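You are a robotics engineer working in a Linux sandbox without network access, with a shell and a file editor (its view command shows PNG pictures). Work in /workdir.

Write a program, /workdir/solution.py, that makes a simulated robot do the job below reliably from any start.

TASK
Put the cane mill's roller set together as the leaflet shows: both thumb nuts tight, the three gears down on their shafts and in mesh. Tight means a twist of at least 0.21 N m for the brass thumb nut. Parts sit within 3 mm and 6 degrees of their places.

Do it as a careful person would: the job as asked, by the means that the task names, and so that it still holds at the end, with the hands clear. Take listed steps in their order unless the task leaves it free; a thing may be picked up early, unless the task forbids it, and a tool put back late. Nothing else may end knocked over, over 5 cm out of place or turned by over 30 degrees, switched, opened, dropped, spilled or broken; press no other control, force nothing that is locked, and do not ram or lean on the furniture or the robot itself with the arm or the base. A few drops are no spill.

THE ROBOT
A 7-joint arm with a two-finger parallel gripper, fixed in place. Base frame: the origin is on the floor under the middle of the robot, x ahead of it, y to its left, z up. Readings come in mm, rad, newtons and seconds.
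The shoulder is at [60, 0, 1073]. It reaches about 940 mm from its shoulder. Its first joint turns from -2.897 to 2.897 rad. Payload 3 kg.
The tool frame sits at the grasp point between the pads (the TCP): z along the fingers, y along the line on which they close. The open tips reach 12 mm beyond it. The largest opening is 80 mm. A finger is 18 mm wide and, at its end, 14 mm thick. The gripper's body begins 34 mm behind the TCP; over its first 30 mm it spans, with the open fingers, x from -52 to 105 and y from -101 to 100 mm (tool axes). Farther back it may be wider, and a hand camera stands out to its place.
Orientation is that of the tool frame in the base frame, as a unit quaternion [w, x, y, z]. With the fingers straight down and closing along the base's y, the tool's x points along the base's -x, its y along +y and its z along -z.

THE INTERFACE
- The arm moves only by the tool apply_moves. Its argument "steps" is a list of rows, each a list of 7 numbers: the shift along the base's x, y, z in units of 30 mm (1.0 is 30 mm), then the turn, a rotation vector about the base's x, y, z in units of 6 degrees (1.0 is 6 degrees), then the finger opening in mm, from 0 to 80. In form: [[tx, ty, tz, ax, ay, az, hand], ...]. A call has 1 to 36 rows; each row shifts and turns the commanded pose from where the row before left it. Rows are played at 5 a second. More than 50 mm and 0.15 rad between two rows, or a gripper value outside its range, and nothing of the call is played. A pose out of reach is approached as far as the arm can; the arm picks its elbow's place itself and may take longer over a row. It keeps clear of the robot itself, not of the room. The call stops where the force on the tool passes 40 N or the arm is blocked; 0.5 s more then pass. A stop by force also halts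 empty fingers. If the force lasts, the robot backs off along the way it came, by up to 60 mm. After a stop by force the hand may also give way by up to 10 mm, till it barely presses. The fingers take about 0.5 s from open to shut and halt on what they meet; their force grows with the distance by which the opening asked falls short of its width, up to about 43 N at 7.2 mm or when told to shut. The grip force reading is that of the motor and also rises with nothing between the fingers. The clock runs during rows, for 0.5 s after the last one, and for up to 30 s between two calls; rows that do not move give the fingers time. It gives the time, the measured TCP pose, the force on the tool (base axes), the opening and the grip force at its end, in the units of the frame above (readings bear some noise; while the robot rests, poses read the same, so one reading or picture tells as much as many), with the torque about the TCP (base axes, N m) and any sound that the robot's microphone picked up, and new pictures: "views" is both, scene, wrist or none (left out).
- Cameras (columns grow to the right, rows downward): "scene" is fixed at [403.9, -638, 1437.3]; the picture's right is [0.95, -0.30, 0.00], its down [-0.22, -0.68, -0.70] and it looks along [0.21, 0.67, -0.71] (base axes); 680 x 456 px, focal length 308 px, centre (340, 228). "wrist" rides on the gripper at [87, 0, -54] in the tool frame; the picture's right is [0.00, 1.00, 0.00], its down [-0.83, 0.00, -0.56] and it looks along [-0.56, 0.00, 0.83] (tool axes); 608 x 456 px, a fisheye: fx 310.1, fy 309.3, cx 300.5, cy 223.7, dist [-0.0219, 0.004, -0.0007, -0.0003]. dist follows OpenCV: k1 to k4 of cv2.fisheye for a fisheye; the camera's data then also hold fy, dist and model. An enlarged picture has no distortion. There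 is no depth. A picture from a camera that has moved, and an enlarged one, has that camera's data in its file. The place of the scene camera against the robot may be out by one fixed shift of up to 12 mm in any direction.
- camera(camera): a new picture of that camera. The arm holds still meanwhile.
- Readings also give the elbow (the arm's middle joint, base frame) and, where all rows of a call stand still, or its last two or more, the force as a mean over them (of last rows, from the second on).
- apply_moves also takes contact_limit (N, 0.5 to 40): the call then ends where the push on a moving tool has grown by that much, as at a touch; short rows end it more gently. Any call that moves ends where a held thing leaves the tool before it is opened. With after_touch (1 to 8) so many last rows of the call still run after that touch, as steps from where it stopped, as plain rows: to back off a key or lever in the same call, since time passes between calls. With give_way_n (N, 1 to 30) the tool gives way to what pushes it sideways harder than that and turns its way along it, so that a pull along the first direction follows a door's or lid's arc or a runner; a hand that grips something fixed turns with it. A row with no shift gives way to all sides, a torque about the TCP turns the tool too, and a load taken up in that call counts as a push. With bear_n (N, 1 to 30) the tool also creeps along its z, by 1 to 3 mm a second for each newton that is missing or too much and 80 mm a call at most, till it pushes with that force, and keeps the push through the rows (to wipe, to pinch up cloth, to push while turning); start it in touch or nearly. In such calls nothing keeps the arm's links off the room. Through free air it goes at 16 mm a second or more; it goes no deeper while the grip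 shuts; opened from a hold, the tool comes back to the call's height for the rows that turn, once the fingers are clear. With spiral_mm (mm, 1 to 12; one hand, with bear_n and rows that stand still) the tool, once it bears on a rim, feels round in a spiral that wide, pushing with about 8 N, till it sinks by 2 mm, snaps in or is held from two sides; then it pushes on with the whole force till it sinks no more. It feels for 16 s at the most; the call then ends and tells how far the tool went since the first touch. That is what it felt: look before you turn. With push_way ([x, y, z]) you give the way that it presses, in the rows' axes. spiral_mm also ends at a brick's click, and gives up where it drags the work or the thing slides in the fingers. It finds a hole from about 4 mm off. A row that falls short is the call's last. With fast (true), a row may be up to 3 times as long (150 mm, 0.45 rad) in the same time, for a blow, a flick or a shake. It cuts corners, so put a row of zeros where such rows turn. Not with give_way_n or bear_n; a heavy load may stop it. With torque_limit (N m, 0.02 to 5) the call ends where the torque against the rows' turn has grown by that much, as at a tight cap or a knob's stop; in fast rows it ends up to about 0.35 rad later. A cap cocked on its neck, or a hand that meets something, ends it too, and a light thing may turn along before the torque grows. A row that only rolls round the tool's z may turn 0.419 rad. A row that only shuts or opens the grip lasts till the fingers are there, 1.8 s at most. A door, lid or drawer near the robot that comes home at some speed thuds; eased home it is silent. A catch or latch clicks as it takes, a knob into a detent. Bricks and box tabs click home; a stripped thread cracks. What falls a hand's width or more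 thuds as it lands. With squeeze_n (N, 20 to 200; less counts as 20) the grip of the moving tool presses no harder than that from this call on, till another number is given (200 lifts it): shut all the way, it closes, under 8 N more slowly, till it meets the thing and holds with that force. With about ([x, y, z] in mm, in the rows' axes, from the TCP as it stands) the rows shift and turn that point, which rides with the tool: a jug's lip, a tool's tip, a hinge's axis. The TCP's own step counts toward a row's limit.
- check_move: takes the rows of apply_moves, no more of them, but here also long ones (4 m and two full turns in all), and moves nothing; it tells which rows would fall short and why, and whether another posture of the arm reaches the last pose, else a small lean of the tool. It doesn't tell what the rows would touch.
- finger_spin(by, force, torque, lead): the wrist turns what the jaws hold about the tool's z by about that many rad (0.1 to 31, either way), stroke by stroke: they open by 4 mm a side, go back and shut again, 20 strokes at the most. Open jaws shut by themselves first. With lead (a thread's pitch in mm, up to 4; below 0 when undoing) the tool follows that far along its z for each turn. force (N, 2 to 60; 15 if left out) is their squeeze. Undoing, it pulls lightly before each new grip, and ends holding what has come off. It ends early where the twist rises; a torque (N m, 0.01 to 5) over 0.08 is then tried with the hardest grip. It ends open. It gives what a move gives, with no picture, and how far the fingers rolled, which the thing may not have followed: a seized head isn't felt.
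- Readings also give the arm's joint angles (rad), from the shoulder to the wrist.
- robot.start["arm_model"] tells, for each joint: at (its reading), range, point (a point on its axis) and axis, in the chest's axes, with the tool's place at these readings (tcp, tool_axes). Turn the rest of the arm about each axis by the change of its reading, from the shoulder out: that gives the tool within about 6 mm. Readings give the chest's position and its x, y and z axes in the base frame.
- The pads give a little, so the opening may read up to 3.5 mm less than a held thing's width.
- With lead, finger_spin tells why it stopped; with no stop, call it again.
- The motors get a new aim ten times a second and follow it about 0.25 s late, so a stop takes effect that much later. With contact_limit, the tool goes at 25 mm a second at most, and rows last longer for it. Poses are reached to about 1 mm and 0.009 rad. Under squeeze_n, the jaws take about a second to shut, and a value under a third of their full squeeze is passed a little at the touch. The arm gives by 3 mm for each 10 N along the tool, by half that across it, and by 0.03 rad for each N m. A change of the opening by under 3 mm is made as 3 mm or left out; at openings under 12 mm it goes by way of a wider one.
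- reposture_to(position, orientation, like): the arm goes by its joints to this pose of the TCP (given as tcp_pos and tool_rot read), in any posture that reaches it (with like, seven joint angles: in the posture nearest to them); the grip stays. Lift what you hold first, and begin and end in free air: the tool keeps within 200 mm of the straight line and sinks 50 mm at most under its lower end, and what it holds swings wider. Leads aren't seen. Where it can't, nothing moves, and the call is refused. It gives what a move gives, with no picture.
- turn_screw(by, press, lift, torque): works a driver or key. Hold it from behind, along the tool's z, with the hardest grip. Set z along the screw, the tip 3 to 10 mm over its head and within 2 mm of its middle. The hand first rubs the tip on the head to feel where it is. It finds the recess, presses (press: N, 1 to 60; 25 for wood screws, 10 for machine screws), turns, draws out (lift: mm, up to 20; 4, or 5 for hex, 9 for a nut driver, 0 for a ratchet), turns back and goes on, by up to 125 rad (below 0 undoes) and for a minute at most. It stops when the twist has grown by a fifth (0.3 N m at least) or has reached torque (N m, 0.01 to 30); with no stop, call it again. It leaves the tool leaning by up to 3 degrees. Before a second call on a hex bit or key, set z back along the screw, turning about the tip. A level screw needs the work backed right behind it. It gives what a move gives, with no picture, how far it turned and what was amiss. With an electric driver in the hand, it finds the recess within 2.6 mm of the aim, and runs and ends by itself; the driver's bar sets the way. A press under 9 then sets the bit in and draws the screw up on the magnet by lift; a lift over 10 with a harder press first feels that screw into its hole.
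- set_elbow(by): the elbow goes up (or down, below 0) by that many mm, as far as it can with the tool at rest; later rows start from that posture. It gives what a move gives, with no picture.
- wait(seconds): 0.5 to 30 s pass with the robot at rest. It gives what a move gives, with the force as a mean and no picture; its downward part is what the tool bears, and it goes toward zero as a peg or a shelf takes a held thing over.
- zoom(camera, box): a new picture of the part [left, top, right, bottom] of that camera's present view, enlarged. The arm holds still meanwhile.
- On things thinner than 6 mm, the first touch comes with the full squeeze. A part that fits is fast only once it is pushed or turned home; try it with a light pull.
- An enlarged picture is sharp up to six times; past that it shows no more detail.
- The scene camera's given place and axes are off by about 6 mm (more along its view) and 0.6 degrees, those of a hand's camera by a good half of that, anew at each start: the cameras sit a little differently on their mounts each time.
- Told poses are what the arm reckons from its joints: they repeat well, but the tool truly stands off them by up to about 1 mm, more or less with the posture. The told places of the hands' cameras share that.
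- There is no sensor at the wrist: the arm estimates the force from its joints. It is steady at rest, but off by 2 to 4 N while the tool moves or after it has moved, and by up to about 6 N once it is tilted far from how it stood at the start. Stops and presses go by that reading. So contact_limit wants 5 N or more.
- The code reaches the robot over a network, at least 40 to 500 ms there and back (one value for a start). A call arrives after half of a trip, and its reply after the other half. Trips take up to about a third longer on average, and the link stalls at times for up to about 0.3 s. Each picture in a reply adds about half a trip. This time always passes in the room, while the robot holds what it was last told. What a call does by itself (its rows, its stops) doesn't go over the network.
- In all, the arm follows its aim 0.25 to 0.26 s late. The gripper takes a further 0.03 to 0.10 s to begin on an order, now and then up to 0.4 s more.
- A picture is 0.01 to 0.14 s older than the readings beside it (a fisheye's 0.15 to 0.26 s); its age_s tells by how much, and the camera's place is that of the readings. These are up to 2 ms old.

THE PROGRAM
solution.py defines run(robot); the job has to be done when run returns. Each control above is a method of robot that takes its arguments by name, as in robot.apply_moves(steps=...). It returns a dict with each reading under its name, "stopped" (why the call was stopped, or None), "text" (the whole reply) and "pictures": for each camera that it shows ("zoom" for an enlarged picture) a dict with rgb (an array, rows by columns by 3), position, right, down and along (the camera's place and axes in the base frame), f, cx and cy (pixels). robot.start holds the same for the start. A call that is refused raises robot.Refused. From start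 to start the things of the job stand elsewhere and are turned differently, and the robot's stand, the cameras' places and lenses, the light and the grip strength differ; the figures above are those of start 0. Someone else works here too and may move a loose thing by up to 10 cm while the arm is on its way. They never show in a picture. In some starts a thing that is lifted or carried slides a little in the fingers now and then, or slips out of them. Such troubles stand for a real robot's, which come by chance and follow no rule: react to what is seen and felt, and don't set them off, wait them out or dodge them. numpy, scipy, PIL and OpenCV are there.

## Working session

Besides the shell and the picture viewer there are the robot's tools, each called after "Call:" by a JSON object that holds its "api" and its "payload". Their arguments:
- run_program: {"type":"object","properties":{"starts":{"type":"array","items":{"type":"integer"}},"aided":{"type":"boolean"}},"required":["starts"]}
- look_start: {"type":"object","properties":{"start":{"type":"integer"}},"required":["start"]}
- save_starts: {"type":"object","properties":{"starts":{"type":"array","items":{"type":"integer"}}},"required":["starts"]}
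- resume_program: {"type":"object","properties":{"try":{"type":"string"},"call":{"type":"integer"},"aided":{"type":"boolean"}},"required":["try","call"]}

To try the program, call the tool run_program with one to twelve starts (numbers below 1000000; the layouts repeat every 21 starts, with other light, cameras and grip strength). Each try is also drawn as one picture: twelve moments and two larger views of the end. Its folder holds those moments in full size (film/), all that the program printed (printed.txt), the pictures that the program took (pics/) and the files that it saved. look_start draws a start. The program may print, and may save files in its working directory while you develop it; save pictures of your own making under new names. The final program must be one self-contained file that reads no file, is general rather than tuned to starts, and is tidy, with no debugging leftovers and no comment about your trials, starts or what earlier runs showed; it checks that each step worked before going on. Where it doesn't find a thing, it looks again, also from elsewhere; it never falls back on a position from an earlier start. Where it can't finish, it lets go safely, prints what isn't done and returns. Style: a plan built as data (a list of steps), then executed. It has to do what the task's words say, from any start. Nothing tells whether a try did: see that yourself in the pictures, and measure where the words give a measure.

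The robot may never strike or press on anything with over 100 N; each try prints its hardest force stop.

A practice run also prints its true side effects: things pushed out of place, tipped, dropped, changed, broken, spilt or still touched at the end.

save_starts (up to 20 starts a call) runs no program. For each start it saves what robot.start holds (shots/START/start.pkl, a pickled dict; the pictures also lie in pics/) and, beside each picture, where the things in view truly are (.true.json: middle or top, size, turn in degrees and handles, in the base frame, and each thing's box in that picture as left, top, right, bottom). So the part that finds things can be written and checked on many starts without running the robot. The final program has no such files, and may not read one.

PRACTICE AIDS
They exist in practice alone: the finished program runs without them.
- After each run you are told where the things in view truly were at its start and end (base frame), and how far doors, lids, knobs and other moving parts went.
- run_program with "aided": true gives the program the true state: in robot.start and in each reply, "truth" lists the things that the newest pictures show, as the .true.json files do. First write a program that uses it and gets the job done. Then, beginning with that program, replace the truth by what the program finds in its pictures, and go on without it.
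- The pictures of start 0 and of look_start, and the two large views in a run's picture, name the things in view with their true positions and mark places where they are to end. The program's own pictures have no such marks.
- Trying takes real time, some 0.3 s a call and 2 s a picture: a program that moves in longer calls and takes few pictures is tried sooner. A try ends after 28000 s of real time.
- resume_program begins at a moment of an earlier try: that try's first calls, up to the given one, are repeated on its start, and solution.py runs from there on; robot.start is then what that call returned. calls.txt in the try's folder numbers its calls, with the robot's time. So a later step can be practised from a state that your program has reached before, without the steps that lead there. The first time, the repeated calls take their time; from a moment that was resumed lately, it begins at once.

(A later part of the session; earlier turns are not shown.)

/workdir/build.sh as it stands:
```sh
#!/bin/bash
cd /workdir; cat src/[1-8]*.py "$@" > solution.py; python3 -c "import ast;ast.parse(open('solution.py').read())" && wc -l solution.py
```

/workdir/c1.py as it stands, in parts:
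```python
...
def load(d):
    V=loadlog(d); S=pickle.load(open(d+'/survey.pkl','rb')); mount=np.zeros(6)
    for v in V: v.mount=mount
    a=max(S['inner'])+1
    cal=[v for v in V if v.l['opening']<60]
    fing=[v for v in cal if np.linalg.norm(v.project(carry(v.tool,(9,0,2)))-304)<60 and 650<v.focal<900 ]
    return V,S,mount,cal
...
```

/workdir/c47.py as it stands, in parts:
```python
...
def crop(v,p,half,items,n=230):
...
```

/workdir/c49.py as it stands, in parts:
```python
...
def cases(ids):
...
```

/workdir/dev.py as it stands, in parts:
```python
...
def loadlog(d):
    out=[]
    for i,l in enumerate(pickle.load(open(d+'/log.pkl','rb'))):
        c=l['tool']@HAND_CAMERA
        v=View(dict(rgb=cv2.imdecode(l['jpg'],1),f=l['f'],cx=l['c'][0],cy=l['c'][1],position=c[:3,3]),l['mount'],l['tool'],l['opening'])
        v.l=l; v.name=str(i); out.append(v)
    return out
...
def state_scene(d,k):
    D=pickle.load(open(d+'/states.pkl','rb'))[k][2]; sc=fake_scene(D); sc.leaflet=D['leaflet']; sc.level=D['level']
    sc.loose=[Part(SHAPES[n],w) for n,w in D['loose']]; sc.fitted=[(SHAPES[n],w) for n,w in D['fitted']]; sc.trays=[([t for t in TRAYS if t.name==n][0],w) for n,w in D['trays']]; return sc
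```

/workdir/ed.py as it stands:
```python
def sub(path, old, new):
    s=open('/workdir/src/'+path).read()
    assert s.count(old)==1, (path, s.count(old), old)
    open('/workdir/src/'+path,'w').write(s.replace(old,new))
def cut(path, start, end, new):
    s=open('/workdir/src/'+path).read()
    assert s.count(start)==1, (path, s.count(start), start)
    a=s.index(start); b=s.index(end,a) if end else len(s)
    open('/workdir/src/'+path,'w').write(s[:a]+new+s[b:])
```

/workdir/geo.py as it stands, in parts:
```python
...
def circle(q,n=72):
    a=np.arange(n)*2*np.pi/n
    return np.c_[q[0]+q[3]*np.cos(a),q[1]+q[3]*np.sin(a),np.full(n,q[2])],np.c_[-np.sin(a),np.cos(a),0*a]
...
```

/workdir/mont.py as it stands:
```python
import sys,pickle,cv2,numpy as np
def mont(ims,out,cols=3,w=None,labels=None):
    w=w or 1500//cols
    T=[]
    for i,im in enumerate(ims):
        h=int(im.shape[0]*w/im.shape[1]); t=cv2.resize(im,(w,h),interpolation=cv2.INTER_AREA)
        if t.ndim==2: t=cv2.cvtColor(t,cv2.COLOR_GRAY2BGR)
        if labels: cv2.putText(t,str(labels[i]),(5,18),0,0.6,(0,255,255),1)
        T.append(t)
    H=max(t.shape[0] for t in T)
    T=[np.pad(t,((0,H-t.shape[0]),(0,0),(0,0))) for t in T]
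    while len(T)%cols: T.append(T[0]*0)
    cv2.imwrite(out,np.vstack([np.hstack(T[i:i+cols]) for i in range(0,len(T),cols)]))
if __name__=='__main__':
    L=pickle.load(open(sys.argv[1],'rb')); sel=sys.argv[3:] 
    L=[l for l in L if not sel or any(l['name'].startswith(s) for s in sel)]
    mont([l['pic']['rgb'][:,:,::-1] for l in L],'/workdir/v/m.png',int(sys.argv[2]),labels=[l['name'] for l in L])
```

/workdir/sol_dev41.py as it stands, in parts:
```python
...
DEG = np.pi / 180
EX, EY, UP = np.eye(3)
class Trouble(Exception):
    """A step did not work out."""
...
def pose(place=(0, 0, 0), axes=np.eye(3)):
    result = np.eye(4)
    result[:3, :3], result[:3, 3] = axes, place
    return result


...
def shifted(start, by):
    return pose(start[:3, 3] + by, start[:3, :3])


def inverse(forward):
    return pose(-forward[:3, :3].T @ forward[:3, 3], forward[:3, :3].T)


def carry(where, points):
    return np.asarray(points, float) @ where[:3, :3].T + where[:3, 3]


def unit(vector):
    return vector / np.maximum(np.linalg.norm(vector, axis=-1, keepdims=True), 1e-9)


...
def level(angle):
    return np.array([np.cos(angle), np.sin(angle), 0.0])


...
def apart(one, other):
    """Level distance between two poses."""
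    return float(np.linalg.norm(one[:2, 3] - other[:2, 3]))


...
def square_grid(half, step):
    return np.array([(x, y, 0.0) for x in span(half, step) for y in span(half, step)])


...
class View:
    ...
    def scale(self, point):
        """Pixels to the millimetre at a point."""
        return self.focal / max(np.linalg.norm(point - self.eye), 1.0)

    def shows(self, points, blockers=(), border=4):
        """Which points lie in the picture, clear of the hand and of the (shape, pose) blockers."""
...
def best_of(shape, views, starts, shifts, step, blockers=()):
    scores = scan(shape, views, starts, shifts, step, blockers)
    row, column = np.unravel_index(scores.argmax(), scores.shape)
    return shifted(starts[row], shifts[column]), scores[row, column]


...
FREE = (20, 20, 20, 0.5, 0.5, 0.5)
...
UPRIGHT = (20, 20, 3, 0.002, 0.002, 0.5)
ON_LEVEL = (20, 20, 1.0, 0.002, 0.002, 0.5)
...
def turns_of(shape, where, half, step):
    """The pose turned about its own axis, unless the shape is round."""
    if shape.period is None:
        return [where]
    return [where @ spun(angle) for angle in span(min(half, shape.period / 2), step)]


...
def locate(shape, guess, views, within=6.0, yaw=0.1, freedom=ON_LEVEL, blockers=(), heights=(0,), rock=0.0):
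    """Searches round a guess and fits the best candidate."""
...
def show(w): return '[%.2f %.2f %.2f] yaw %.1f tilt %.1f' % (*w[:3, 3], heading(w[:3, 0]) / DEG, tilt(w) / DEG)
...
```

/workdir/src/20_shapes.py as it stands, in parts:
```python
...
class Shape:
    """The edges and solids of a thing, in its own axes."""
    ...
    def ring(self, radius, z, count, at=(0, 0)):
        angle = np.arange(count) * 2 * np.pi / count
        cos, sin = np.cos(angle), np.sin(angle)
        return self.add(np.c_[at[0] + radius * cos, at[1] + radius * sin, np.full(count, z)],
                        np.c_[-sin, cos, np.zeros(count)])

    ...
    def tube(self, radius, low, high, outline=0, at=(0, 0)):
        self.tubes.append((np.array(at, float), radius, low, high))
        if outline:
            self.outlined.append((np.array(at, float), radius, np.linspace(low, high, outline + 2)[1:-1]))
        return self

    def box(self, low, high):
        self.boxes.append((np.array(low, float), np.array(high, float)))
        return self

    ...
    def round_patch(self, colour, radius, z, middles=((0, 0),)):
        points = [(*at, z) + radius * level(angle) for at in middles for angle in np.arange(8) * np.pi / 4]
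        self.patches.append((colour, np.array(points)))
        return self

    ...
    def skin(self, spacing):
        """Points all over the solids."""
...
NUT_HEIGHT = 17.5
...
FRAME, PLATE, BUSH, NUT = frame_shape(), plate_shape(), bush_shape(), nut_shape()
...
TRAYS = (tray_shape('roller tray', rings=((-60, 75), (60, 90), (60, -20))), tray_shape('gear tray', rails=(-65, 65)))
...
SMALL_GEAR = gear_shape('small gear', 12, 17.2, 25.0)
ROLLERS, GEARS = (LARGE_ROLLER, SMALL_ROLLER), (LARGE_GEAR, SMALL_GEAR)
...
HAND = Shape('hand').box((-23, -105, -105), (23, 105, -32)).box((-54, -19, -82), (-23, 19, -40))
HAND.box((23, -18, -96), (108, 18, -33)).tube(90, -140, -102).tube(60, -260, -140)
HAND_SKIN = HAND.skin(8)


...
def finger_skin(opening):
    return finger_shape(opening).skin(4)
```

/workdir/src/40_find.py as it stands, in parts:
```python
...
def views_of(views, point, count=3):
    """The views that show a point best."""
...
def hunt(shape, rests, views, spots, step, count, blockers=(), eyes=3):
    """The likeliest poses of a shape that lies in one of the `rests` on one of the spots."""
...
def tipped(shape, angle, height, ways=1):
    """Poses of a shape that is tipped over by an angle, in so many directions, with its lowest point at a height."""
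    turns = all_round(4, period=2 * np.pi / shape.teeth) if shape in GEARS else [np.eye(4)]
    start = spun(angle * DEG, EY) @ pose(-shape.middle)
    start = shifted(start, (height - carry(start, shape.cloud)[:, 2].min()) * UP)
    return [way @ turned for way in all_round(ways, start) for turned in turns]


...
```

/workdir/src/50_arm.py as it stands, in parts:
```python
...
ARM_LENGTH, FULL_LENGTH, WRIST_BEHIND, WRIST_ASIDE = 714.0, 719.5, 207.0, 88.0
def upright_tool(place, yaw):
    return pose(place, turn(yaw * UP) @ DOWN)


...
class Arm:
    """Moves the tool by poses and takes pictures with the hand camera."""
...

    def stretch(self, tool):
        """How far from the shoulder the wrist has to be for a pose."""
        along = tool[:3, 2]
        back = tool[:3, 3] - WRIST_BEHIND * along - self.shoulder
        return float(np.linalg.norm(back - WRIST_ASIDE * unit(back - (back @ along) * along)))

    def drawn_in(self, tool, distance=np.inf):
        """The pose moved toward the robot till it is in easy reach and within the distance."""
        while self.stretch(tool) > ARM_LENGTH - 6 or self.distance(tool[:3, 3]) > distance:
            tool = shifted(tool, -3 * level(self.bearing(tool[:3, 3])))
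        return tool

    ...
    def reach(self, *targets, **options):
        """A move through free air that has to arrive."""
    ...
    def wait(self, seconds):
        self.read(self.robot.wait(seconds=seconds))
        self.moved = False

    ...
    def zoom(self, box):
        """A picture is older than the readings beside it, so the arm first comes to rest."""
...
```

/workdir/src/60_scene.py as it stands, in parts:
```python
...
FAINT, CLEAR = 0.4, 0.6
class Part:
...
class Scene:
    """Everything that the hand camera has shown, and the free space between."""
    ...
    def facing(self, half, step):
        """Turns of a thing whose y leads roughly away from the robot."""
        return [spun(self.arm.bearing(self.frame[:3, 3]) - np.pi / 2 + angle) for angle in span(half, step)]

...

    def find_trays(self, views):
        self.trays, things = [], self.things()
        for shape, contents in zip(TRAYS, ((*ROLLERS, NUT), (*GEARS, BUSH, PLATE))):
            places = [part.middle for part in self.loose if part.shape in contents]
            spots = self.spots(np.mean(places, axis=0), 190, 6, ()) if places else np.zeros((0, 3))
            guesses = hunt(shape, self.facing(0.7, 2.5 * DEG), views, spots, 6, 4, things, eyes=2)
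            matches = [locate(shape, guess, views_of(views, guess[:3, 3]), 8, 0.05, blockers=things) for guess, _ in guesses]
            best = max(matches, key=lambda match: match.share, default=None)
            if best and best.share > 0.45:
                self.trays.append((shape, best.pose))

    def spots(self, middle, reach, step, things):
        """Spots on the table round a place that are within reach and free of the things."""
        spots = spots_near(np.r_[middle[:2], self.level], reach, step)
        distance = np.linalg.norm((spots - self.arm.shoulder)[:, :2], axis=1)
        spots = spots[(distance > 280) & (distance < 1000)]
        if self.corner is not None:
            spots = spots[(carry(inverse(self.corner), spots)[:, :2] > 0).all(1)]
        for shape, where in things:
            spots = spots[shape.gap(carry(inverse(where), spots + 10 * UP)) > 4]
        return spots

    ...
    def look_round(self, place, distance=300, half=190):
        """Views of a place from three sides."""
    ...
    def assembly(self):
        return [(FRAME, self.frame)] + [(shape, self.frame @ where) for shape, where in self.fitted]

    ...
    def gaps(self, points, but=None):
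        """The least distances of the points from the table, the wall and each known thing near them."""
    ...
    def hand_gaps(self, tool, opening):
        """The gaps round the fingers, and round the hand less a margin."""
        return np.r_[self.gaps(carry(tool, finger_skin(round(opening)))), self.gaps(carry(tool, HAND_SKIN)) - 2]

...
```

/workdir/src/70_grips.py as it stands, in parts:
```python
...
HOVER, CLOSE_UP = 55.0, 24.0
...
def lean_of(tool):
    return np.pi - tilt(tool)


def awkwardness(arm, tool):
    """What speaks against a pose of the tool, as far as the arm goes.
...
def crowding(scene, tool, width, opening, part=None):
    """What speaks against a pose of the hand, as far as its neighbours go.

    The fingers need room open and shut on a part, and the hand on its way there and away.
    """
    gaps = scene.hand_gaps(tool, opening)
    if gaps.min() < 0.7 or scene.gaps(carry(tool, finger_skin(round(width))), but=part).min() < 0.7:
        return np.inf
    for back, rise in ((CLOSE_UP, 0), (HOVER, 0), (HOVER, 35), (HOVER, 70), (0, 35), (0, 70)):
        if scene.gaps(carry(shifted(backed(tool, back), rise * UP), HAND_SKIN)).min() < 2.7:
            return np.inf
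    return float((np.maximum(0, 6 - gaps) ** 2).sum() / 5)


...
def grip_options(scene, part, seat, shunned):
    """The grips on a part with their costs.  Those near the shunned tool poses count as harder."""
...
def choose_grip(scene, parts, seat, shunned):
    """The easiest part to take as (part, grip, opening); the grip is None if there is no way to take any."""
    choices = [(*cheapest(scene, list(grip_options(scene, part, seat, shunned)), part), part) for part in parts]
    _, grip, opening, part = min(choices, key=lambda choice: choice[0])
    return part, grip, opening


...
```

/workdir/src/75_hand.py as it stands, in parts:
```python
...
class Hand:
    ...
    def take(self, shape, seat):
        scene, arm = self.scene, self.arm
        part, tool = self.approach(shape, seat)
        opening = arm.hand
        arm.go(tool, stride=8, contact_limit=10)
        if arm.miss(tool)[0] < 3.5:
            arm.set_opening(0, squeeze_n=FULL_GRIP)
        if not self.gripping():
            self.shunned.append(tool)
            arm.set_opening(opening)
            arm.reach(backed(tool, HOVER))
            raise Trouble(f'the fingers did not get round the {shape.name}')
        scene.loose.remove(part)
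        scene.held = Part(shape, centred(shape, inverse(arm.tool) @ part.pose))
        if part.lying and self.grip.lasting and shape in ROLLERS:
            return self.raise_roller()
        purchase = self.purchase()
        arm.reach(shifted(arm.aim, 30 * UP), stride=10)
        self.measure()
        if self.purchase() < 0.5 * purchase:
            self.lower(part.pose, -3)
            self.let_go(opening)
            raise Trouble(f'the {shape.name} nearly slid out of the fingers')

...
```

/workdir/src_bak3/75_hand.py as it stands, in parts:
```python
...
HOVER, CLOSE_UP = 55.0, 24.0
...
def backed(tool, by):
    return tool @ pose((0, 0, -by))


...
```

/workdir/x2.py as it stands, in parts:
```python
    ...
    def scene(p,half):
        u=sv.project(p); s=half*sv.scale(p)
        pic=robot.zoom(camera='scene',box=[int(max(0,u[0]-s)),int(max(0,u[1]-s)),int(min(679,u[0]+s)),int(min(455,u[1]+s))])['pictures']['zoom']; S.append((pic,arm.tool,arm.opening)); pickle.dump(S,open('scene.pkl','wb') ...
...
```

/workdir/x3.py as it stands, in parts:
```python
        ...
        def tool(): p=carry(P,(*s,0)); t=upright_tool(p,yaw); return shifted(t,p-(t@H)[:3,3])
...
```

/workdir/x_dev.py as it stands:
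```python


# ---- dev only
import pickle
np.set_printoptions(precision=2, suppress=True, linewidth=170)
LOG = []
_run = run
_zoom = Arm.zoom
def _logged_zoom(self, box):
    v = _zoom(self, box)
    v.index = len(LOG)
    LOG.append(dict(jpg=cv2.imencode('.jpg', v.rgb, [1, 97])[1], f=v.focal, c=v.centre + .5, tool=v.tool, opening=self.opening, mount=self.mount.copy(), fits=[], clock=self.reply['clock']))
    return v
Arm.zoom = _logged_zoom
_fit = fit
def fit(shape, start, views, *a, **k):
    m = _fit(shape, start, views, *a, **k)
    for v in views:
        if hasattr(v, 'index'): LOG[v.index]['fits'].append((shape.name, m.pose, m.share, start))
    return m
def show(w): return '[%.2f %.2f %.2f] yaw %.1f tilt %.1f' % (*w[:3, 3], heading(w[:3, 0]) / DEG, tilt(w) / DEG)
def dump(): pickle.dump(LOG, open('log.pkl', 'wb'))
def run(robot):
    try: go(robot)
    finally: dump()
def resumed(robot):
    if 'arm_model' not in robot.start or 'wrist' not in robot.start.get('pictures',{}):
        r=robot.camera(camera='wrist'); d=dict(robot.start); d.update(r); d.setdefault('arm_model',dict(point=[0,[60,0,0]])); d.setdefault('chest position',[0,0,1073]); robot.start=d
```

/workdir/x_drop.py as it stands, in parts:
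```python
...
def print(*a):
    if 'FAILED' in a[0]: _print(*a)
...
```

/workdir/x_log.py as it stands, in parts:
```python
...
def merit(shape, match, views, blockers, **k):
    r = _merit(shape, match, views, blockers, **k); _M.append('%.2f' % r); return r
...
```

```bash
cd /workdir && export OMP_NUM_THREADS=1 OPENBLAS_NUM_THREADS=1; python3 - <<'E'
from ed import *
cut('60_scene.py',"    def find_trays(self, views):","    def spots(",'''    def tray_near(self, shape, guess, views):
        """A tray's score and pose.  Its rim shows several lines side by side, so it is first matched by their blur."""
        things = self.things()
        guess, score = best_of(shape, views, turns_of(shape, guess, 0.05, 0.0075), square_grid(14, 1), 3, things)
        return score, fit(shape, guess, views, ON_LEVEL, 1, things).pose

    def find_trays(self, views):
        self.trays = []
        for shape, contents in zip(TRAYS, ((*ROLLERS, NUT), (*GEARS, BUSH, PLATE))):
            places = [part.middle for part in self.loose if part.shape in contents]
            spots = self.spots(np.mean(places, axis=0), 190, 6, ()) if places else np.zeros((0, 3))
            guesses = hunt(shape, self.facing(0.7, 2.5 * DEG), views, spots, 6, 4, self.things(), eyes=2)
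            found = [self.tray_near(shape, guess, views_of(views, guess[:3, 3])) for guess, _ in guesses]
            score, where = max(found, key=lambda tray: tray[0], default=(0, None))
            if score > 0.5:
                self.trays.append((shape, where))

    def follow_trays(self, place):
        """Measures the trays round a place again, from close by."""
        views = self.look_round(place)
        for index, (shape, where) in enumerate(self.trays):
            if apart(where, pose(place)) < 220:
                score, where = self.tray_near(shape, where, views)
                if score > CLEAR:
                    self.trays[index] = shape, where

''')
sub('75_hand.py',"""            arm.reach(backed(tool, HOVER))
            raise Trouble(f'the fingers did not get round""","""            arm.reach(backed(tool, HOVER))
            scene.follow_trays(part.middle)
            raise Trouble(f'the fingers did not get round""")
E
cat > c50.py <<'E'
from c49 import *
tn=Scene.tray_near; SC=[]
def f(self,*a):
    r=tn(self,*a); SC.append('%.2f'%r[0]); return r
Scene.tray_near=f
for s,sc,views,T in cases(map(int,sys.argv[1:])):
    del SC[:]; t=time.process_time(); sc.find_trays(views)
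    print(s,[(sh.name[0],round(np.linalg.norm(w[:2,3]-T[sh.name]),1) if sh.name in T else '?') for sh,w in sc.trays],' '.join(SC),'%.0fs'%(time.process_time()-t),flush=True)
E
(python3 c50.py 0 1 2 3 4 5 6 7 8 9 10 11 > /tmp/a.txt &) ; python3 c50.py 13 14 15 16 17 18 19 520 521 523 529 > /tmp/b.txt; sleep 15; cat /tmp/a.txt /tmp/b.txt | sed 's/np.float64//g'
cat > x_hand.py <<'E'

def go(robot):
    arm = Arm(robot); out = []
    for yaw in (0, 90, 180, -90):
        arm.reach(upright_tool((480, -330, 1020), yaw * DEG - 0.2))
        arm.wait(0.6)
        c = robot.start['pictures']['scene']; d = arm.tool[:3, 3] + 110 * UP - c['position']
        u = c['cx'] + c['f'] * (d @ c['right']) / (d @ c['along']); v = c['cy'] + c['f'] * (d @ c['down']) / (d @ c['along'])
        p = robot.zoom(camera='scene', box=[int(u - 120), int(max(v - 120, 0)), int(u + 120), int(max(v - 120, 0) + 240)])['pictures']['zoom']
        out.append((arm.tool, p))
    pickle.dump(out, open('hand.pkl', 'wb'))
E
./build.sh x_dev.py x_hand.py
```

```text
0 [('r', (1.7)), ('g', (0.4))] 0.76 0.32 0.30 0.21 0.71 0.40 0.45 0.37 8s
1 [('r', (1.1)), ('g', (2.7))] 0.74 0.25 0.24 0.23 0.74 0.60 0.40 0.40 8s
2 [('r', (2.2)), ('g', (1.2))] 0.76 0.23 0.18 0.30 0.69 0.43 0.58 0.39 8s
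3 [('r', (1.0)), ('g', (0.6))] 0.78 0.29 0.27 0.24 0.75 0.73 0.58 0.39 8s
4 [('r', (2.0)), ('g', (0.3))] 0.82 0.32 0.28 0.32 0.73 0.37 0.38 0.26 8s
5 [('r', (4.9)), ('g', (5.5))] 0.71 0.30 0.49 0.24 0.70 0.39 0.22 0.26 7s
6 [('r', (0.2)), ('g', (0.8))] 0.82 0.29 0.29 0.31 0.77 0.53 0.60 0.45 7s
7 [('r', (1.4)), ('g', (1.0))] 0.80 0.28 0.23 0.30 0.68 0.47 0.49 0.45 8s
8 [('r', (1.0)), ('g', (1.1))] 0.83 0.28 0.26 0.30 0.70 0.58 0.41 0.52 8s
9 [('r', (0.8)), ('g', (2.1))] 0.75 0.34 0.28 0.25 0.74 0.62 0.36 0.63 8s
10 [('r', (1.3)), ('g', (1.3))] 0.80 0.31 0.33 0.27 0.75 0.66 0.36 0.53 8s
11 [('r', (0.8)), ('g', (1.5))] 0.78 0.26 0.32 0.29 0.74 0.47 0.35 0.35 8s
13 [('r', (0.8)), ('g', (1.4))] 0.76 0.25 0.23 0.29 0.79 0.32 0.55 0.35 9s
14 [('r', (0.8)), ('g', (0.2))] 0.80 0.37 0.32 0.43 0.74 0.40 0.56 0.65 8s
15 [('r', (1.3)), ('g', (1.1))] 0.75 0.29 0.25 0.21 0.74 0.35 0.42 0.59 8s
16 [('r', (1.8)), ('g', (3.0))] 0.77 0.33 0.33 0.28 0.70 0.47 0.52 0.26 8s
17 [('r', (2.0)), ('g', (0.7))] 0.75 0.36 0.26 0.23 0.78 0.39 0.35 0.33 7s
18 [('r', (0.5)), ('g', (0.3))] 0.77 0.37 0.29 0.26 0.75 0.53 0.57 0.36 7s
19 [('r', (1.0)), ('g', (2.3))] 0.77 0.34 0.27 0.23 0.74 0.42 0.57 0.32 8s
520 [('r', '?'), ('g', (3.2))] 0.77 0.33 0.30 0.31 0.70 0.20 0.22 0.51 8s
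521 [('r', '?'), ('g', (0.8))] 0.80 0.38 0.26 0.20 0.79 0.42 0.36 0.37 8s
523 [('r', '?'), ('g', (1.9))] 0.78 0.34 0.26 0.29 0.74 0.41 0.57 0.32 8s
529 [('r', '?'), ('g', (3.9))] 0.82 0.32 0.29 0.29 0.74 0.36 0.39 0.33 8s
2145 solution.py
```

Call:
{"api": "run_program", "payload": {"starts": [520], "aided": true}}

```text
start 520: the program ran to its end; ended at 22 s after 12 calls; force stops 0; side effects: none; picture: runs/046_start520/film.png
truly, at the start (base frame, mm): cane mill frame middle [617.0, -411.0, 800.0], turned -167.0 degrees; large mill roller middle [533.0, -215.0, 767.0], turned -42.0 degrees; brass bush middle [399.0, -508.0, 751.0], turned -54.0 degrees; large gear middle [288.0, -499.0, 755.0], turned -144.0 degrees; small mill roller middle [913.0, -209.0, 803.0], turned -4.0 degrees; brass bush middle [330.0, -557.0, 751.0], turned -54.0 degrees; small gear middle [360.0, -448.0, 755.0], turned -127.0 degrees; small mill roller middle [770.0, -276.0, 803.0], turned 20.0 degrees; brass bush middle [261.0, -607.0, 751.0], turned -54.0 degrees; small gear middle [209.0, -572.0, 755.0], turned 46.0 degrees; bearing plate middle [374.0, -683.0, 771.0], turned 13.0 degrees; brass thumb nut middle [805.0, -140.0, 753.0], turned -169.0 degrees; brass thumb nut middle [874.0, -56.0, 753.0], turned 60.0 degrees; gear tray middle [348.0, -582.0, 748.0], turned -144.0 degrees
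truly, at the end (base frame, mm): cane mill frame middle [617.0, -411.0, 800.0], turned -167.0 degrees; large mill roller middle [533.0, -215.0, 767.0], turned -42.0 degrees; brass bush middle [399.0, -508.0, 751.0], turned -54.0 degrees; large gear middle [288.0, -499.0, 755.0], turned -144.0 degrees; small mill roller middle [913.0, -209.0, 803.0], turned -4.0 degrees; brass bush middle [330.0, -557.0, 751.0], turned -54.0 degrees; small gear middle [360.0, -448.0, 755.0], turned -127.0 degrees; small mill roller middle [770.0, -276.0, 803.0], turned 20.0 degrees; brass bush middle [261.0, -607.0, 751.0], turned -54.0 degrees; small gear middle [209.0, -572.0, 755.0], turned 46.0 degrees; bearing plate middle [374.0, -683.0, 771.0], turned 13.0 degrees; brass thumb nut middle [805.0, -140.0, 753.0], turned -169.0 degrees; brass thumb nut middle [874.0, -56.0, 753.0], turned 60.0 degrees; gear tray middle [348.0, -582.0, 748.0], turned -144.0 degrees
```

```bash
cd /workdir && export OMP_NUM_THREADS=1 OPENBLAS_NUM_THREADS=1; python3 - <<'E'
from dev import *
D=pickle.load(open('runs/046_start520/hand.pkl','rb')); ims=[]
for tool,p in D:
    im=(np.sqrt(p['rgb'][:,:,::-1]/255.)*255).astype(np.uint8).copy(); A=np.array([p['right'],p['down'],p['along']]).T
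    def pr(P):
        l=(carry(tool,P)-p['position'])@A; return l[:,:2]/l[:,2:]*p['f']+(p['cx'],p['cy'])
    for P,c in (([90*level(a)+(0,0,-102) for a in np.arange(48)*np.pi/24],(0,0,255)),([50*level(a)+(0,0,-102) for a in np.arange(36)*np.pi/18],(255,0,0)),([(x,0,-102) for x in range(0,120,4)],(0,255,0)),([(0,y,-102) for y in range(0,120,4)],(0,255,255)),([(0,0,z) for z in range(0,-200,-10)],(255,0,255))):
        for u in pr(np.array(P,float)): cv2.circle(im,(int(u[0]),int(u[1])),2,c,-1)
    ims.append(cv2.resize(im,(600,600)))
cv2.imwrite('v/m.png',np.vstack([np.hstack(ims[:2]),np.hstack(ims[2:])]))
E
```

```text
(no output)
```

View /workdir/v/m.png

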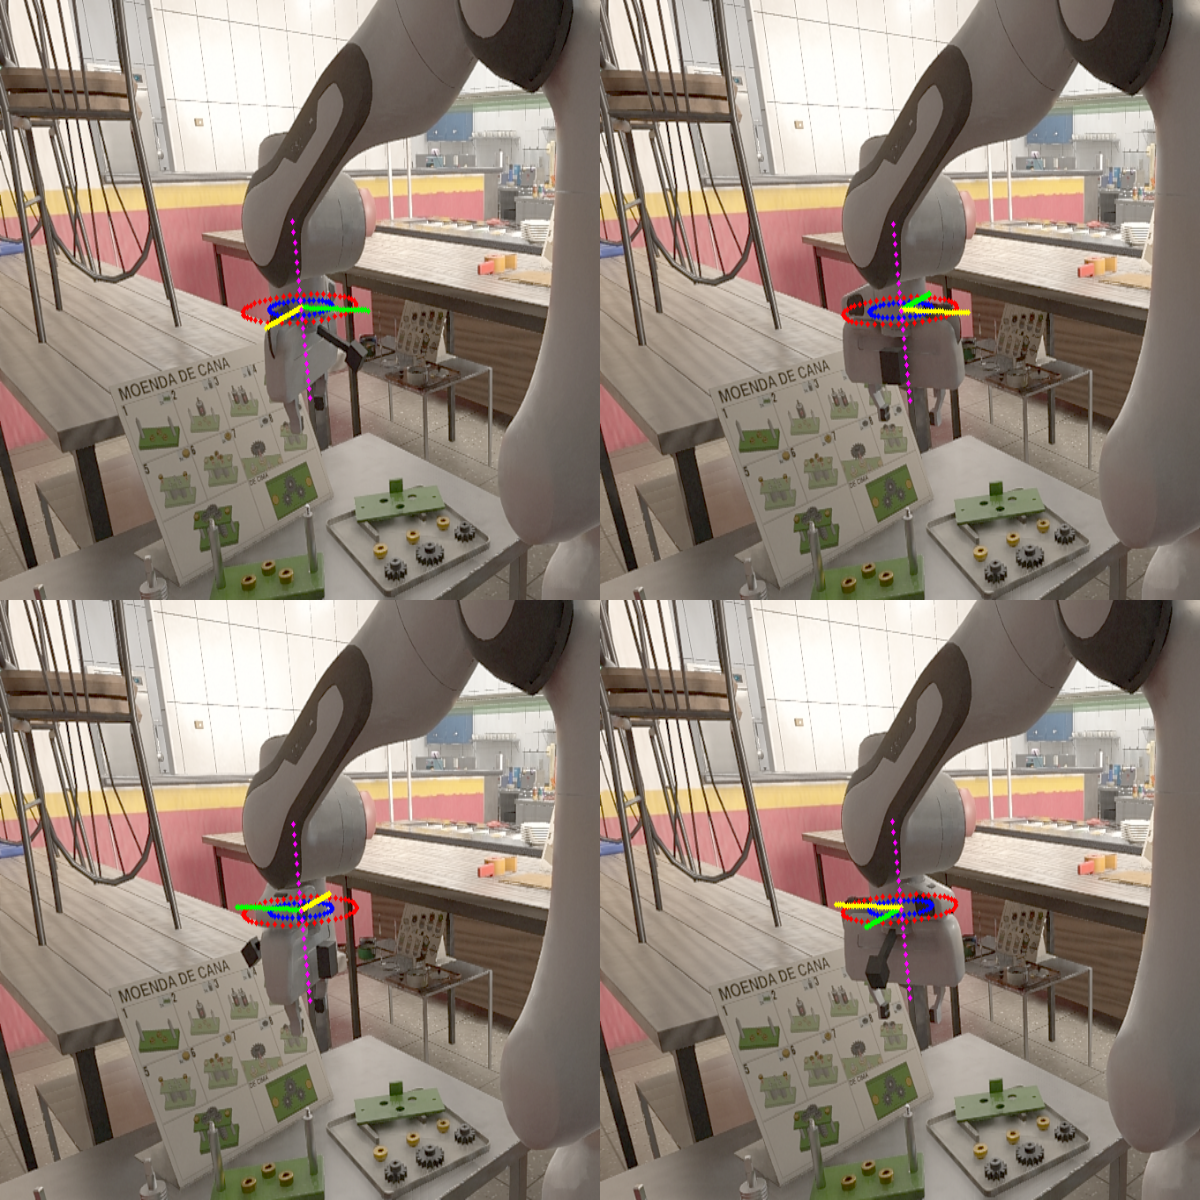

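```bash
cd /workdir && export OMP_NUM_THREADS=1 OPENBLAS_NUM_THREADS=1; python3 - <<'E'
from ed import *
sub('20_shapes.py',"HAND.box((23, -18, -96), (108, 18, -33)).tube(90, -140, -102).tube(60, -260, -140)\nHAND_SKIN = HAND.skin(8)\n",
"HAND.box((66, -18, -78), (108, 18, -33)).box((23, -12, -100), (90, 12, -58))\nHAND.tube(52, -140, -102).box((-40, -92, -150), (40, 0, -102)).tube(60, -260, -140)\nHAND_SKIN = HAND.skin(8)\nWRIST_SKIN = 72 * unit(Shape('wrist').box((-5, -5, -5), (5, 5, 5)).skin(1))\n")
cut('50_arm.py',"    def stretch(self, tool):","    def drawn_in(",'''    def wrist(self, tool):
        along = tool[:3, 2]
        back = tool[:3, 3] - WRIST_BEHIND * along - self.shoulder
        return self.shoulder + back - WRIST_ASIDE * unit(back - (back @ along) * along)

    def stretch(self, tool):
        """How far from the shoulder the wrist has to be for a pose."""
        return float(np.linalg.norm(self.wrist(tool) - self.shoulder))

''')
sub('70_grips.py',"""    for back, rise in ((CLOSE_UP, 0),""","""    if scene.gaps(scene.arm.wrist(tool) + WRIST_SKIN).min() < 2.7:
        return np.inf
    for back, rise in ((CLOSE_UP, 0),""")
E
cat > c51.py <<'E'
"can the dropped parts that were left be gripped?"
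from dev import *
import time
def left(s,shape,c,tl):
    d='runs/045_start%d'%s; S=pickle.load(open(d+'/states.pkl','rb')); V=loadlog(d)
    k=max(i for i,x in enumerate(S) if ('bush of the first' in x[0] if shape is BUSH else 'first small gear' in x[0] if shape in GEARS else 'first thumb' in x[0])); sc=state_scene(d,k)
    c=np.array(c,float); sc.loose=[p for p in sc.loose if np.linalg.norm(p.middle-c)>15]
    P=[shifted(w,c-carry(w,shape.middle)) for w in tipped(shape,tl,0,36 if tl else 1)]
    vs=sorted([v for v in V[len(V)//2:] if v.shows(c[None],sc.assembly(),40).all()],key=lambda v:-v.scale(c))[:4]
    w=best_of(shape,vs,P,square_grid(2,1),1.5)[0] if tl else P[0]
    return sc,Part(shape,w)
CASES=((523,BUSH,(703,-40,747),0),(528,BUSH,(566,423,747),0),(525,BUSH,(630,-82,757),126),(520,BUSH,(491,-508,755),90),(520,SMALL_GEAR,(530,-503,765),90),(524,SMALL_GEAR,(551,418,773),0),(523,SMALL_GEAR,(742,-7,865),0),(526,NUT,(715,-100,868),0))
if __name__=='__main__':
  for s,shape,c,tl in CASES:
    sc,p=left(s,shape,c,tl); sc.loose.append(p); t=time.time()
    _,g,op=choose_grip(sc,[p],sc.frame,[])
    print(s,shape.name,carry(inverse(sc.frame),p.middle).round(),g and ('lean %.0f phi %.0f op %.0f'%(lean_of(p.pose@g.tool)/DEG,lean_of(g.tool)/DEG,op),(inverse(sc.frame)@p.pose@g.tool)[:3,0],np.sort(sc.hand_gaps(p.pose@g.tool,op))[:3]),'%.0fs'%(time.time()-t),flush=True)
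E
python3 c51.py
```

```text
523 bush [137.   9.   7.] None 5s
528 bush [-127.    2.    7.] None 6s
525 bush [67. 73. 16.] None 6s
520 bush [141.  70.  16.] None 3s
520 small gear [102.  74.  26.] ('lean 20 phi 70 op 38', array([ 0.02,  0.94, -0.34]), array([1.5 , 5.2 , 7.79])) 1s
524 small gear [ 75. -36.  33.] None 8s
523 small gear [ 97.  40. 125.] ('lean 0 phi 0 op 38', array([ 0.53, -0.85,  0.  ]), array([ 1.5 ,  6.59, 13.59])) 8s
526 thumb nut [ 63. -15. 128.] ('lean 0 phi 0 op 44', array([-0.8, -0.6,  0. ]), array([7.27, 8.17, 9.09])) 0s
```

```bash
cd /workdir && export OMP_NUM_THREADS=1 OPENBLAS_NUM_THREADS=1; cat > c52.py <<'E'
from c51 import *
for s,shape,c,tl in [CASES[i] for i in (0,1,2,3,5)]:
    sc,p=left(s,shape,c,tl); sc.loose.append(p); R=[]
    for cost,tool,w,g in grip_options(sc,p,sc.frame,[]):
        if awkwardness(sc.arm,tool)==np.inf: continue
        f=min(sc.gaps(carry(tool,finger_skin(round(w+7)))).min(),sc.gaps(carry(tool,finger_skin(round(w))),but=p).min())
        if f<0.7: continue
        h=[sc.gaps(carry(shifted(backed(tool,b),r*UP),HAND_SKIN)).min() for b,r in ((0,0),(CLOSE_UP,0),(HOVER,0),(HOVER,35),(HOVER,70),(0,35),(0,70))]
        R.append((min(h[:3]),round(lean_of(tool)/DEG),(inverse(sc.frame)@tool)[:3,0],round(f,1),np.round(h),round(sc.gaps(sc.arm.wrist(tool)+WRIST_SKIN).min())))
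    R.sort(key=lambda r:-r[0]); print(s,shape.name,len(R))
    for r in R[:4]: print('   ',*r[1:])
E
python3 c52.py
```

```text
523 bush 149
    25 [ 0.9  -0.12 -0.42] 1.4 [ 0.  9. 23. 40. 74.  0. 16.] 119
    25 [ 0.91  0.03 -0.42] 3.5 [ 0. 10. 25. 41. 78.  0. 17.] 124
    25 [ 0.89  0.19 -0.42] 3.5 [ 0.  8. 23. 42. 74.  0. 17.] 130
    25 [ 0.84  0.34 -0.42] 3.5 [ 0.  6. 21. 41. 70.  0. 15.] 136
528 bush 62
    25 [-0.9   0.1  -0.42] 1.4 [ 0.  1. 15. 36. 71.  0. 13.] 79
    25 [-0.9  -0.06 -0.42] 2.8 [ 0.  1. 14. 36. 72.  0. 12.] 77
    25 [ 0.9  -0.1  -0.42] 1.8 [0. 0. 0. 0. 2. 0. 0.] 38
    25 [ 0.9   0.06 -0.42] 2.0 [0. 0. 0. 0. 0. 0. 0.] 38
525 bush 92
    23 [-0.05  0.93 -0.36] 3.5 [ 4.  5. 20. 49. 75.  0. 23.] 68
    22 [ 0.09  0.92 -0.37] 1.3 [ 3.  4. 22. 49. 78.  0. 24.] 69
    26 [ 0.09  0.89 -0.44] 0.8 [ 2.  8. 27. 53. 80.  3. 26.] 73
    27 [-0.06  0.9  -0.43] 3.5 [ 0.  9. 26. 54. 77.  0. 26.] 74
520 bush 0
524 small gear 21
    40 [ 0.42 -0.64 -0.64] 1.1 [ 0.  0. 19. 46. 73.  0. 18.] 102
    35 [ 0.32 -0.75 -0.57] 0.7 [ 0.  0. 20. 48. 77.  0. 22.] 106
    35 [ 0.45 -0.69 -0.57] 1.2 [ 0.  0. 18. 46. 75.  0. 21.] 106
    30 [ 0.34 -0.8  -0.5 ] 1.0 [ 0.  0. 19. 47. 76.  0. 21.] 103
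```

```bash
cd /workdir && sect(){ awk "/$2/{f=1} f&&/^FAILED/{print;exit} f" runs/045_start$1/log.txt | grep -v " play \| lower \| EXTRA" | cut -c1-${4:-180} | head -${3:-22}; echo; }; sect 526 "^t1551 DROP" 45; sect 527 "^t462 DROP" 14; sect 524 "^t677 DROP" 16
```

```text
t1551 DROP bush [661.47 -249.48 864.17] yaw -6.2 tilt 0.1 over 123.92498738738539 in frame [  84.67 -171.91  123.95]
   truth [('brass bush', [673.0, -41.0, 856.0], 0), ('brass bush', [616.0, -250.0, 751.0], 180), ('brass bush', [685.0, -260.0, 751.0], 180)]
t1555 v271 follow_frame TROUBLE the arm was stopped: the held thing left the tool (test) m
t1572 v274 search bush missing 0 ['[686.29 -259.80 757.70] yaw 180.0 tilt 180.0', '[617.07 -249.37 757.70] yaw 180.0 tilt 180.0']
t1572 v274 recover 
t1605 v278 sight bush [685.96 -259.70 758.61] yaw 179.8 tilt 180.0 bb/180:0.87 bb/179:0.75 bb/179:0.75
t1611 v279 sight bush [685.96 -259.69 758.61] yaw 180.0 tilt 180.0 bb/180:0.85 bb/179:0.74 bb/179:0.74
t1611 v279 approach lean44 tw-60 d678 lasting False op46
t1618 v280 measure [-0.31 -0.03  3.47] slant 135.9 moved 0.42 m0.85,0.91
t1631 v281 measure [-0.34  0.03  3.44] slant 135.9 moved 0.08 m0.86,0.88
t1640 v281 set_down 
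t1668 v285 sight bush [682.47 -312.14 741.91] yaw -91.9 tilt 23.9 bb/24:0.55 tn/26:0.45 tn/29:0.42
t1684 v286 sight bush [681.23 -318.02 744.25] yaw -0.1 tilt 0.0 bb/0:0.76 bb/0:0.76 bb/0:0.76
t1691 v287 sight bush [681.25 -318.07 744.25] yaw -0.1 tilt 0.0 bb/0:0.89 bb/0:0.76 bb/0:0.76
t1697 v288 sight bush [681.27 -318.10 744.26] yaw 0.1 tilt 0.0 bb/0:0.89 bb/0:0.76 bb/0:0.76
t1697 v288 approach lean0 tw47 d619 lasting True op46
t1705 v289 measure [ 0.15 -0.03 16.73] slant -0.1 moved 0.19 m0.82,0.82
t1712 v290 follow_frame [665.85 -57.69 740.21] yaw -27.4 tilt 0.0 sh0.74
t1712 v291 remeasure [35.32 -16.22 22.26] yaw -20.0 tilt 0.0 sh0.98
t1712 v292 measure [ 0.15 -0.19 16.51] slant -0.1 moved 0.27 m0.84,0.85
t1717 v293 measure [ 0.15 -0.3  16.46] slant -0.1 moved 0.12 m0.81,0.82
t1726 v293 stir 2.2
t1731 v293 stir 3.0
t1734 v293 stir 3.8
t1739 v293 stir 3.0
t1742 v293 stir 4.5
t1748 v293 recover 
t1756 v294 measure [-0.31 -0.19 16.09] slant -4.2 moved 0.59 m0.70,0.86
t1762 v294 set_down 
t1769 v295 sight bush [585.61 261.54 744.22] yaw 0.0 tilt 0.0 bb/0:0.89 tn/0:0.83 bb/0:0.76
t1773 v296 sight bush [585.62 261.54 744.24] yaw 0.0 tilt 0.0 bb/0:0.89 bb/0:0.76 bb/0:0.76
t1773 v296 approach lean0 tw24 d510 lasting True op46
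t1779 v297 measure [ 0.54 -0.17 16.89] slant -0.1 moved 0.19 m0.84,0.85
t1786 v298 follow_frame [665.75 -57.14 740.21] yaw -27.3 tilt 0.0 sh0.78
t1786 v299 remeasure [35.81 -16.89 22.25] yaw -22.8 tilt 0.0 sh0.98
t1786 v300 measure [ 0.54 -0.26 16.79] slant -0.1 moved 0.14 m0.85,0.83
t1791 v301 measure [ 0.54 -0.28 16.85] slant -0.1 moved 0.06 m0.82,0.82
t1800 v301 stir 2.2
t1803 v301 stir 3.0
t1806 v301 stir 3.8
t1811 v301 stir 3.0
t1821 v302 confirm [0.   0.03 0.43] tilt 0.0 m0.83
t1821 v302 carry_out ===== bush of the first small roller done; call 1093 cpu 402 rss 362 dq 3
t1846 v306 sight bush [616.87 -249.43 758.72] yaw 180.0 tilt 180.0 bb/180:0.85 bb/179:0.74 bb/179:0.74
t1853 v307 sight bush [616.86 -249.39 758.74] yaw 179.9 tilt 180.0 bb/180:0.86 bb/179:0.76 bb/179:0.76

t462 DROP thumb nut [357.32 603.12 893.46] yaw 29.5 tilt 0.3 over 153.50102093865883 in frame [ -25.05 -105.14  153.54]
   truth []
t466 v66 follow_frame TROUBLE the arm was stopped: the held thing left the tool (test) m
t484 v69 search thumb nut missing 0 ['[370.47 583.72 757.84] yaw 180.0 tilt 180.0']
t484 v69 recover 
t484 v69 doubt thumb nut [370.47 583.72 757.84] yaw 180.0 tilt 180.0 
t509 v72 search thumb nut missing 0 ['[370.69 583.69 758.01] yaw 180.0 tilt 180.0']
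t509 v72 approach TROUBLE there is no way to take the thumb nut m0.28,0.68
t515 v72 recover 
t515 v72 doubt thumb nut [370.69 583.69 758.01] yaw 180.0 tilt 180.0 
t539 v75 search thumb nut missing 0 ['[370.37 583.03 758.43] yaw 180.0 tilt 180.0']
t539 v75 approach TROUBLE there is no way to take the thumb nut m0.45,0.26
t547 v75 recover 
t547 v75 doubt thumb nut [370.37 583.03 758.43] yaw 180.0 tilt 180.0 

t677 DROP thumb nut [398.02 651.00 878.52] yaw 64.6 tilt 0.1 over 138.68303226496448 in frame [-195.05   27.75  138.69]
   truth [('brass thumb nut', [143.0, 729.0, 759.0], 90)]
t681 v94 follow_frame TROUBLE the arm was stopped: the held thing left the tool (test) m
t741 v107 search thumb nut missing 0 ['[142.79 727.74 745.18] yaw 0.0 tilt 0.0']
t741 v107 recover 
t760 v108 doubt thumb nut [142.79 727.74 745.18] yaw 0.0 tilt 0.0 tn/42:0.48 tn/0:0.43 tn/11:0.40
t773 v111 search thumb nut missing 0 ['[143.60 727.15 744.65] yaw 0.0 tilt 0.0']
t773 v111 sight TROUBLE the thumb nut was not where it had been m0.45,0.21
t781 v111 recover 
t786 v112 doubt thumb nut [143.60 727.15 744.65] yaw 0.0 tilt 0.0 tn/42:0.46 tn/0:0.44 tn/41:0.40
t940 v150 search thumb nut missing 1 []
t940 v150 sight TROUBLE the thumb nut was not where it had been m0.32,0.32
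t972 v150 recover 
t992 v155 reposture True[1.136, -0.276, 0.033, 2.194, 0.012, 1.227, -0.014]
t1103 v185 search thumb nut missing 1 []
t1103 v185 approach TROUBLE no thumb nut was found m0.22,0.00
```

```bash
cd /workdir && export OMP_NUM_THREADS=1 OPENBLAS_NUM_THREADS=1; awk "/^t1853/{f=1} f" runs/045_start526/log.txt | grep -v " play \| lower \| EXTRA" | cut -c1-150 | head -8; python3 - <<'E'
from c47 import *
d='runs/045_start524'; V=loadlog(d); c=np.array([143,729,759.]); sh=NUT; ims=[]
views=[V[i] for i in (108,109,110,111,112)]
P=[shifted(w,c-carry(w,sh.middle)) for w in tipped(sh,90,0,36)]
g,sco=best_of(sh,views,P,square_grid(2,1),1.5); m=locate(sh,g,views,3,np.pi,FREE,rock=5*DEG)
print(show(m.pose),merit(sh,m,views,()),carry(m.pose,sh.middle)-c,[round(float(unit(v.eye-c)@m.pose[:3,2]),2) for v in views])
for v in views[:4]: ims.append(crop(v,c,sh.size+6,[(sh,m.pose)],330))
d='runs/045_start529'; V=loadlog(d)
import re
for l in open(d+'/log.txt'):
    q=re.match(r't\d+ v(\d+) measure',l)
    if q and 'slant 1' in l and len(ims)<8:
        v=V[int(q[1])]; f=[f for f in v.l['fits'] if f[0]=='thumb nut']
        if f: w=max(f,key=lambda f:f[2])[1]; ims.append(crop(v,carry(w,sh.middle),sh.size+6,[(sh,w)],330))
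mont(ims,'v/m.png',4,330,[str(i) for i in range(len(ims))])
E
```

```text
t1853 v307 sight bush [616.86 -249.39 758.74] yaw 179.9 tilt 180.0 bb/180:0.86 bb/179:0.76 bb/179:0.76
t1853 v307 approach lean36 tw-87 d540 lasting False op46
t1861 v308 measure [1.15 0.04 1.86] slant 143.8 moved 1.24 m0.86,0.86
t1861 v308 set_down TROUBLE there is no place to set the bush down m
t1877 v308 recover 
t1877 v308 set_down TROUBLE there is no place to set the bush down m
t1892 v308 recover 
t1892 v308 set_down TROUBLE there is no place to set the bush down m
[147.31 737.79 758.55] yaw -88.4 tilt 89.8 0.5365761312945135 [ 0.94  0.99 -0.42] [0.4, 0.39, 0.49, 0.15, 0.4]
```

View /workdir/v/m.png

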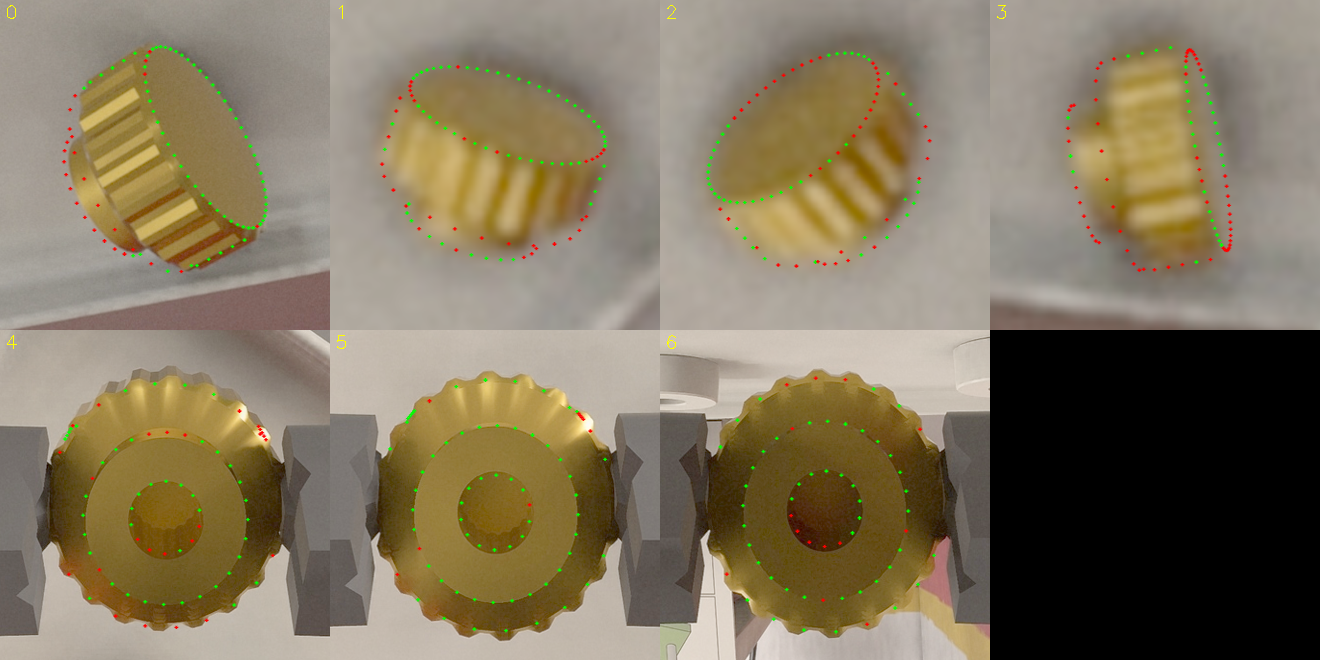

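```bash
cd /workdir && export OMP_NUM_THREADS=1 OPENBLAS_NUM_THREADS=1; cat > c53.py <<'E'
from c46 import *
import re
C=[]
V=loadlog('runs/045_start524'); C.append((np.array([143,729,759.]),[V[i] for i in (108,109,110,111,112)]))
for s,tt in (('502',376),('510',142),('514',568)):
    d='runs/044_start'+s; V=loadlog(d)
    for t,sh,near,c,tl,k in cases(d):
        if t==tt: C.append((c,[v for v in V if v.l['clock']>t+1 and v.shows(c[None],border=30).all()][:6]))
G=[]
for c,views in C:
    P=[shifted(w,c-carry(w,NUT.middle)) for w in tipped(NUT,90,0,36)]
    g,_=best_of(NUT,views,P,square_grid(2,1),1.5); G.append((g,views))
U=[]
for s in (521,525,528,529):
    d='runs/045_start%d'%s; V=loadlog(d)
    for l in open(d+'/log.txt'):
        m=re.match(r't\d+ v(\d+) sight thumb nut \[(.*?)\] yaw \S+ tilt 0.0',l)
        if m: U.append((pose(np.array(m[2].split(),float)),[V[int(m[1])]]))
U=U[::3]; print(len(U))
def make(rb,z0,zl,rl):
    s=Shape('thumb nut').tube(rb+.3,z0,zl-.2,2).tube(14.8,zl-.2,NUT_HEIGHT-.5,5)
    return s.round_patch('brass',9,NUT_HEIGHT/2).ring(rb,z0,28).ring(4.1,z0,14).ring(14.0,NUT_HEIGHT,56).ring(rl,zl,24)
def score(s):
    a=[merit(s,locate(s,g,v,2,0,FREE),v,()) for g,v in G]; b=[merit(s,fit(s,g,v,UPRIGHT,1),v,()) for g,v in U]
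    return np.round(a,2),round(np.mean(a),3),round(np.mean(b),3)
print('old',score(NUT))
for p in [(9.7,0,5.2,14.6),(9.7,0,6,14.6),(9.7,0,6.6,14.6),(9.7,0,7.2,14.6),(9.7,0,6.6,14.2),(9.7,0,6,14.2),(9.2,0,6.6,14.6),(8.8,0,6.6,14.6),(9.7,.7,6.6,14.6),(9.7,1.2,6.6,14.6),(9.2,.7,6.6,14.6)]: print(p,score(make(*p)),flush=True)
E
python3 c53.py
```

```text
12
old (array([0.55, 0.53, 0.45, 0.51]), np.float64(0.509), np.float64(0.765))
(9.7, 0, 5.2, 14.6) (array([0.53, 0.53, 0.44, 0.5 ]), np.float64(0.5), np.float64(0.765))
(9.7, 0, 6, 14.6) (array([0.54, 0.56, 0.46, 0.51]), np.float64(0.519), np.float64(0.761))
(9.7, 0, 6.6, 14.6) (array([0.58, 0.57, 0.43, 0.55]), np.float64(0.531), np.float64(0.76))
(9.7, 0, 7.2, 14.6) (array([0.57, 0.57, 0.43, 0.55]), np.float64(0.531), np.float64(0.749))
(9.7, 0, 6.6, 14.2) (array([0.58, 0.58, 0.45, 0.54]), np.float64(0.536), np.float64(0.777))
(9.7, 0, 6, 14.2) (array([0.57, 0.57, 0.46, 0.53]), np.float64(0.534), np.float64(0.778))
(9.2, 0, 6.6, 14.6) (array([0.61, 0.59, 0.43, 0.58]), np.float64(0.552), np.float64(0.767))
(8.8, 0, 6.6, 14.6) (array([0.61, 0.58, 0.45, 0.6 ]), np.float64(0.559), np.float64(0.769))
(9.7, 0.7, 6.6, 14.6) (array([0.61, 0.57, 0.44, 0.59]), np.float64(0.554), np.float64(0.769))
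(9.7, 1.2, 6.6, 14.6) (array([0.61, 0.57, 0.47, 0.58]), np.float64(0.558), np.float64(0.768))
(9.2, 0.7, 6.6, 14.6) (array([0.61, 0.58, 0.46, 0.6 ]), np.float64(0.564), np.float64(0.771))
```

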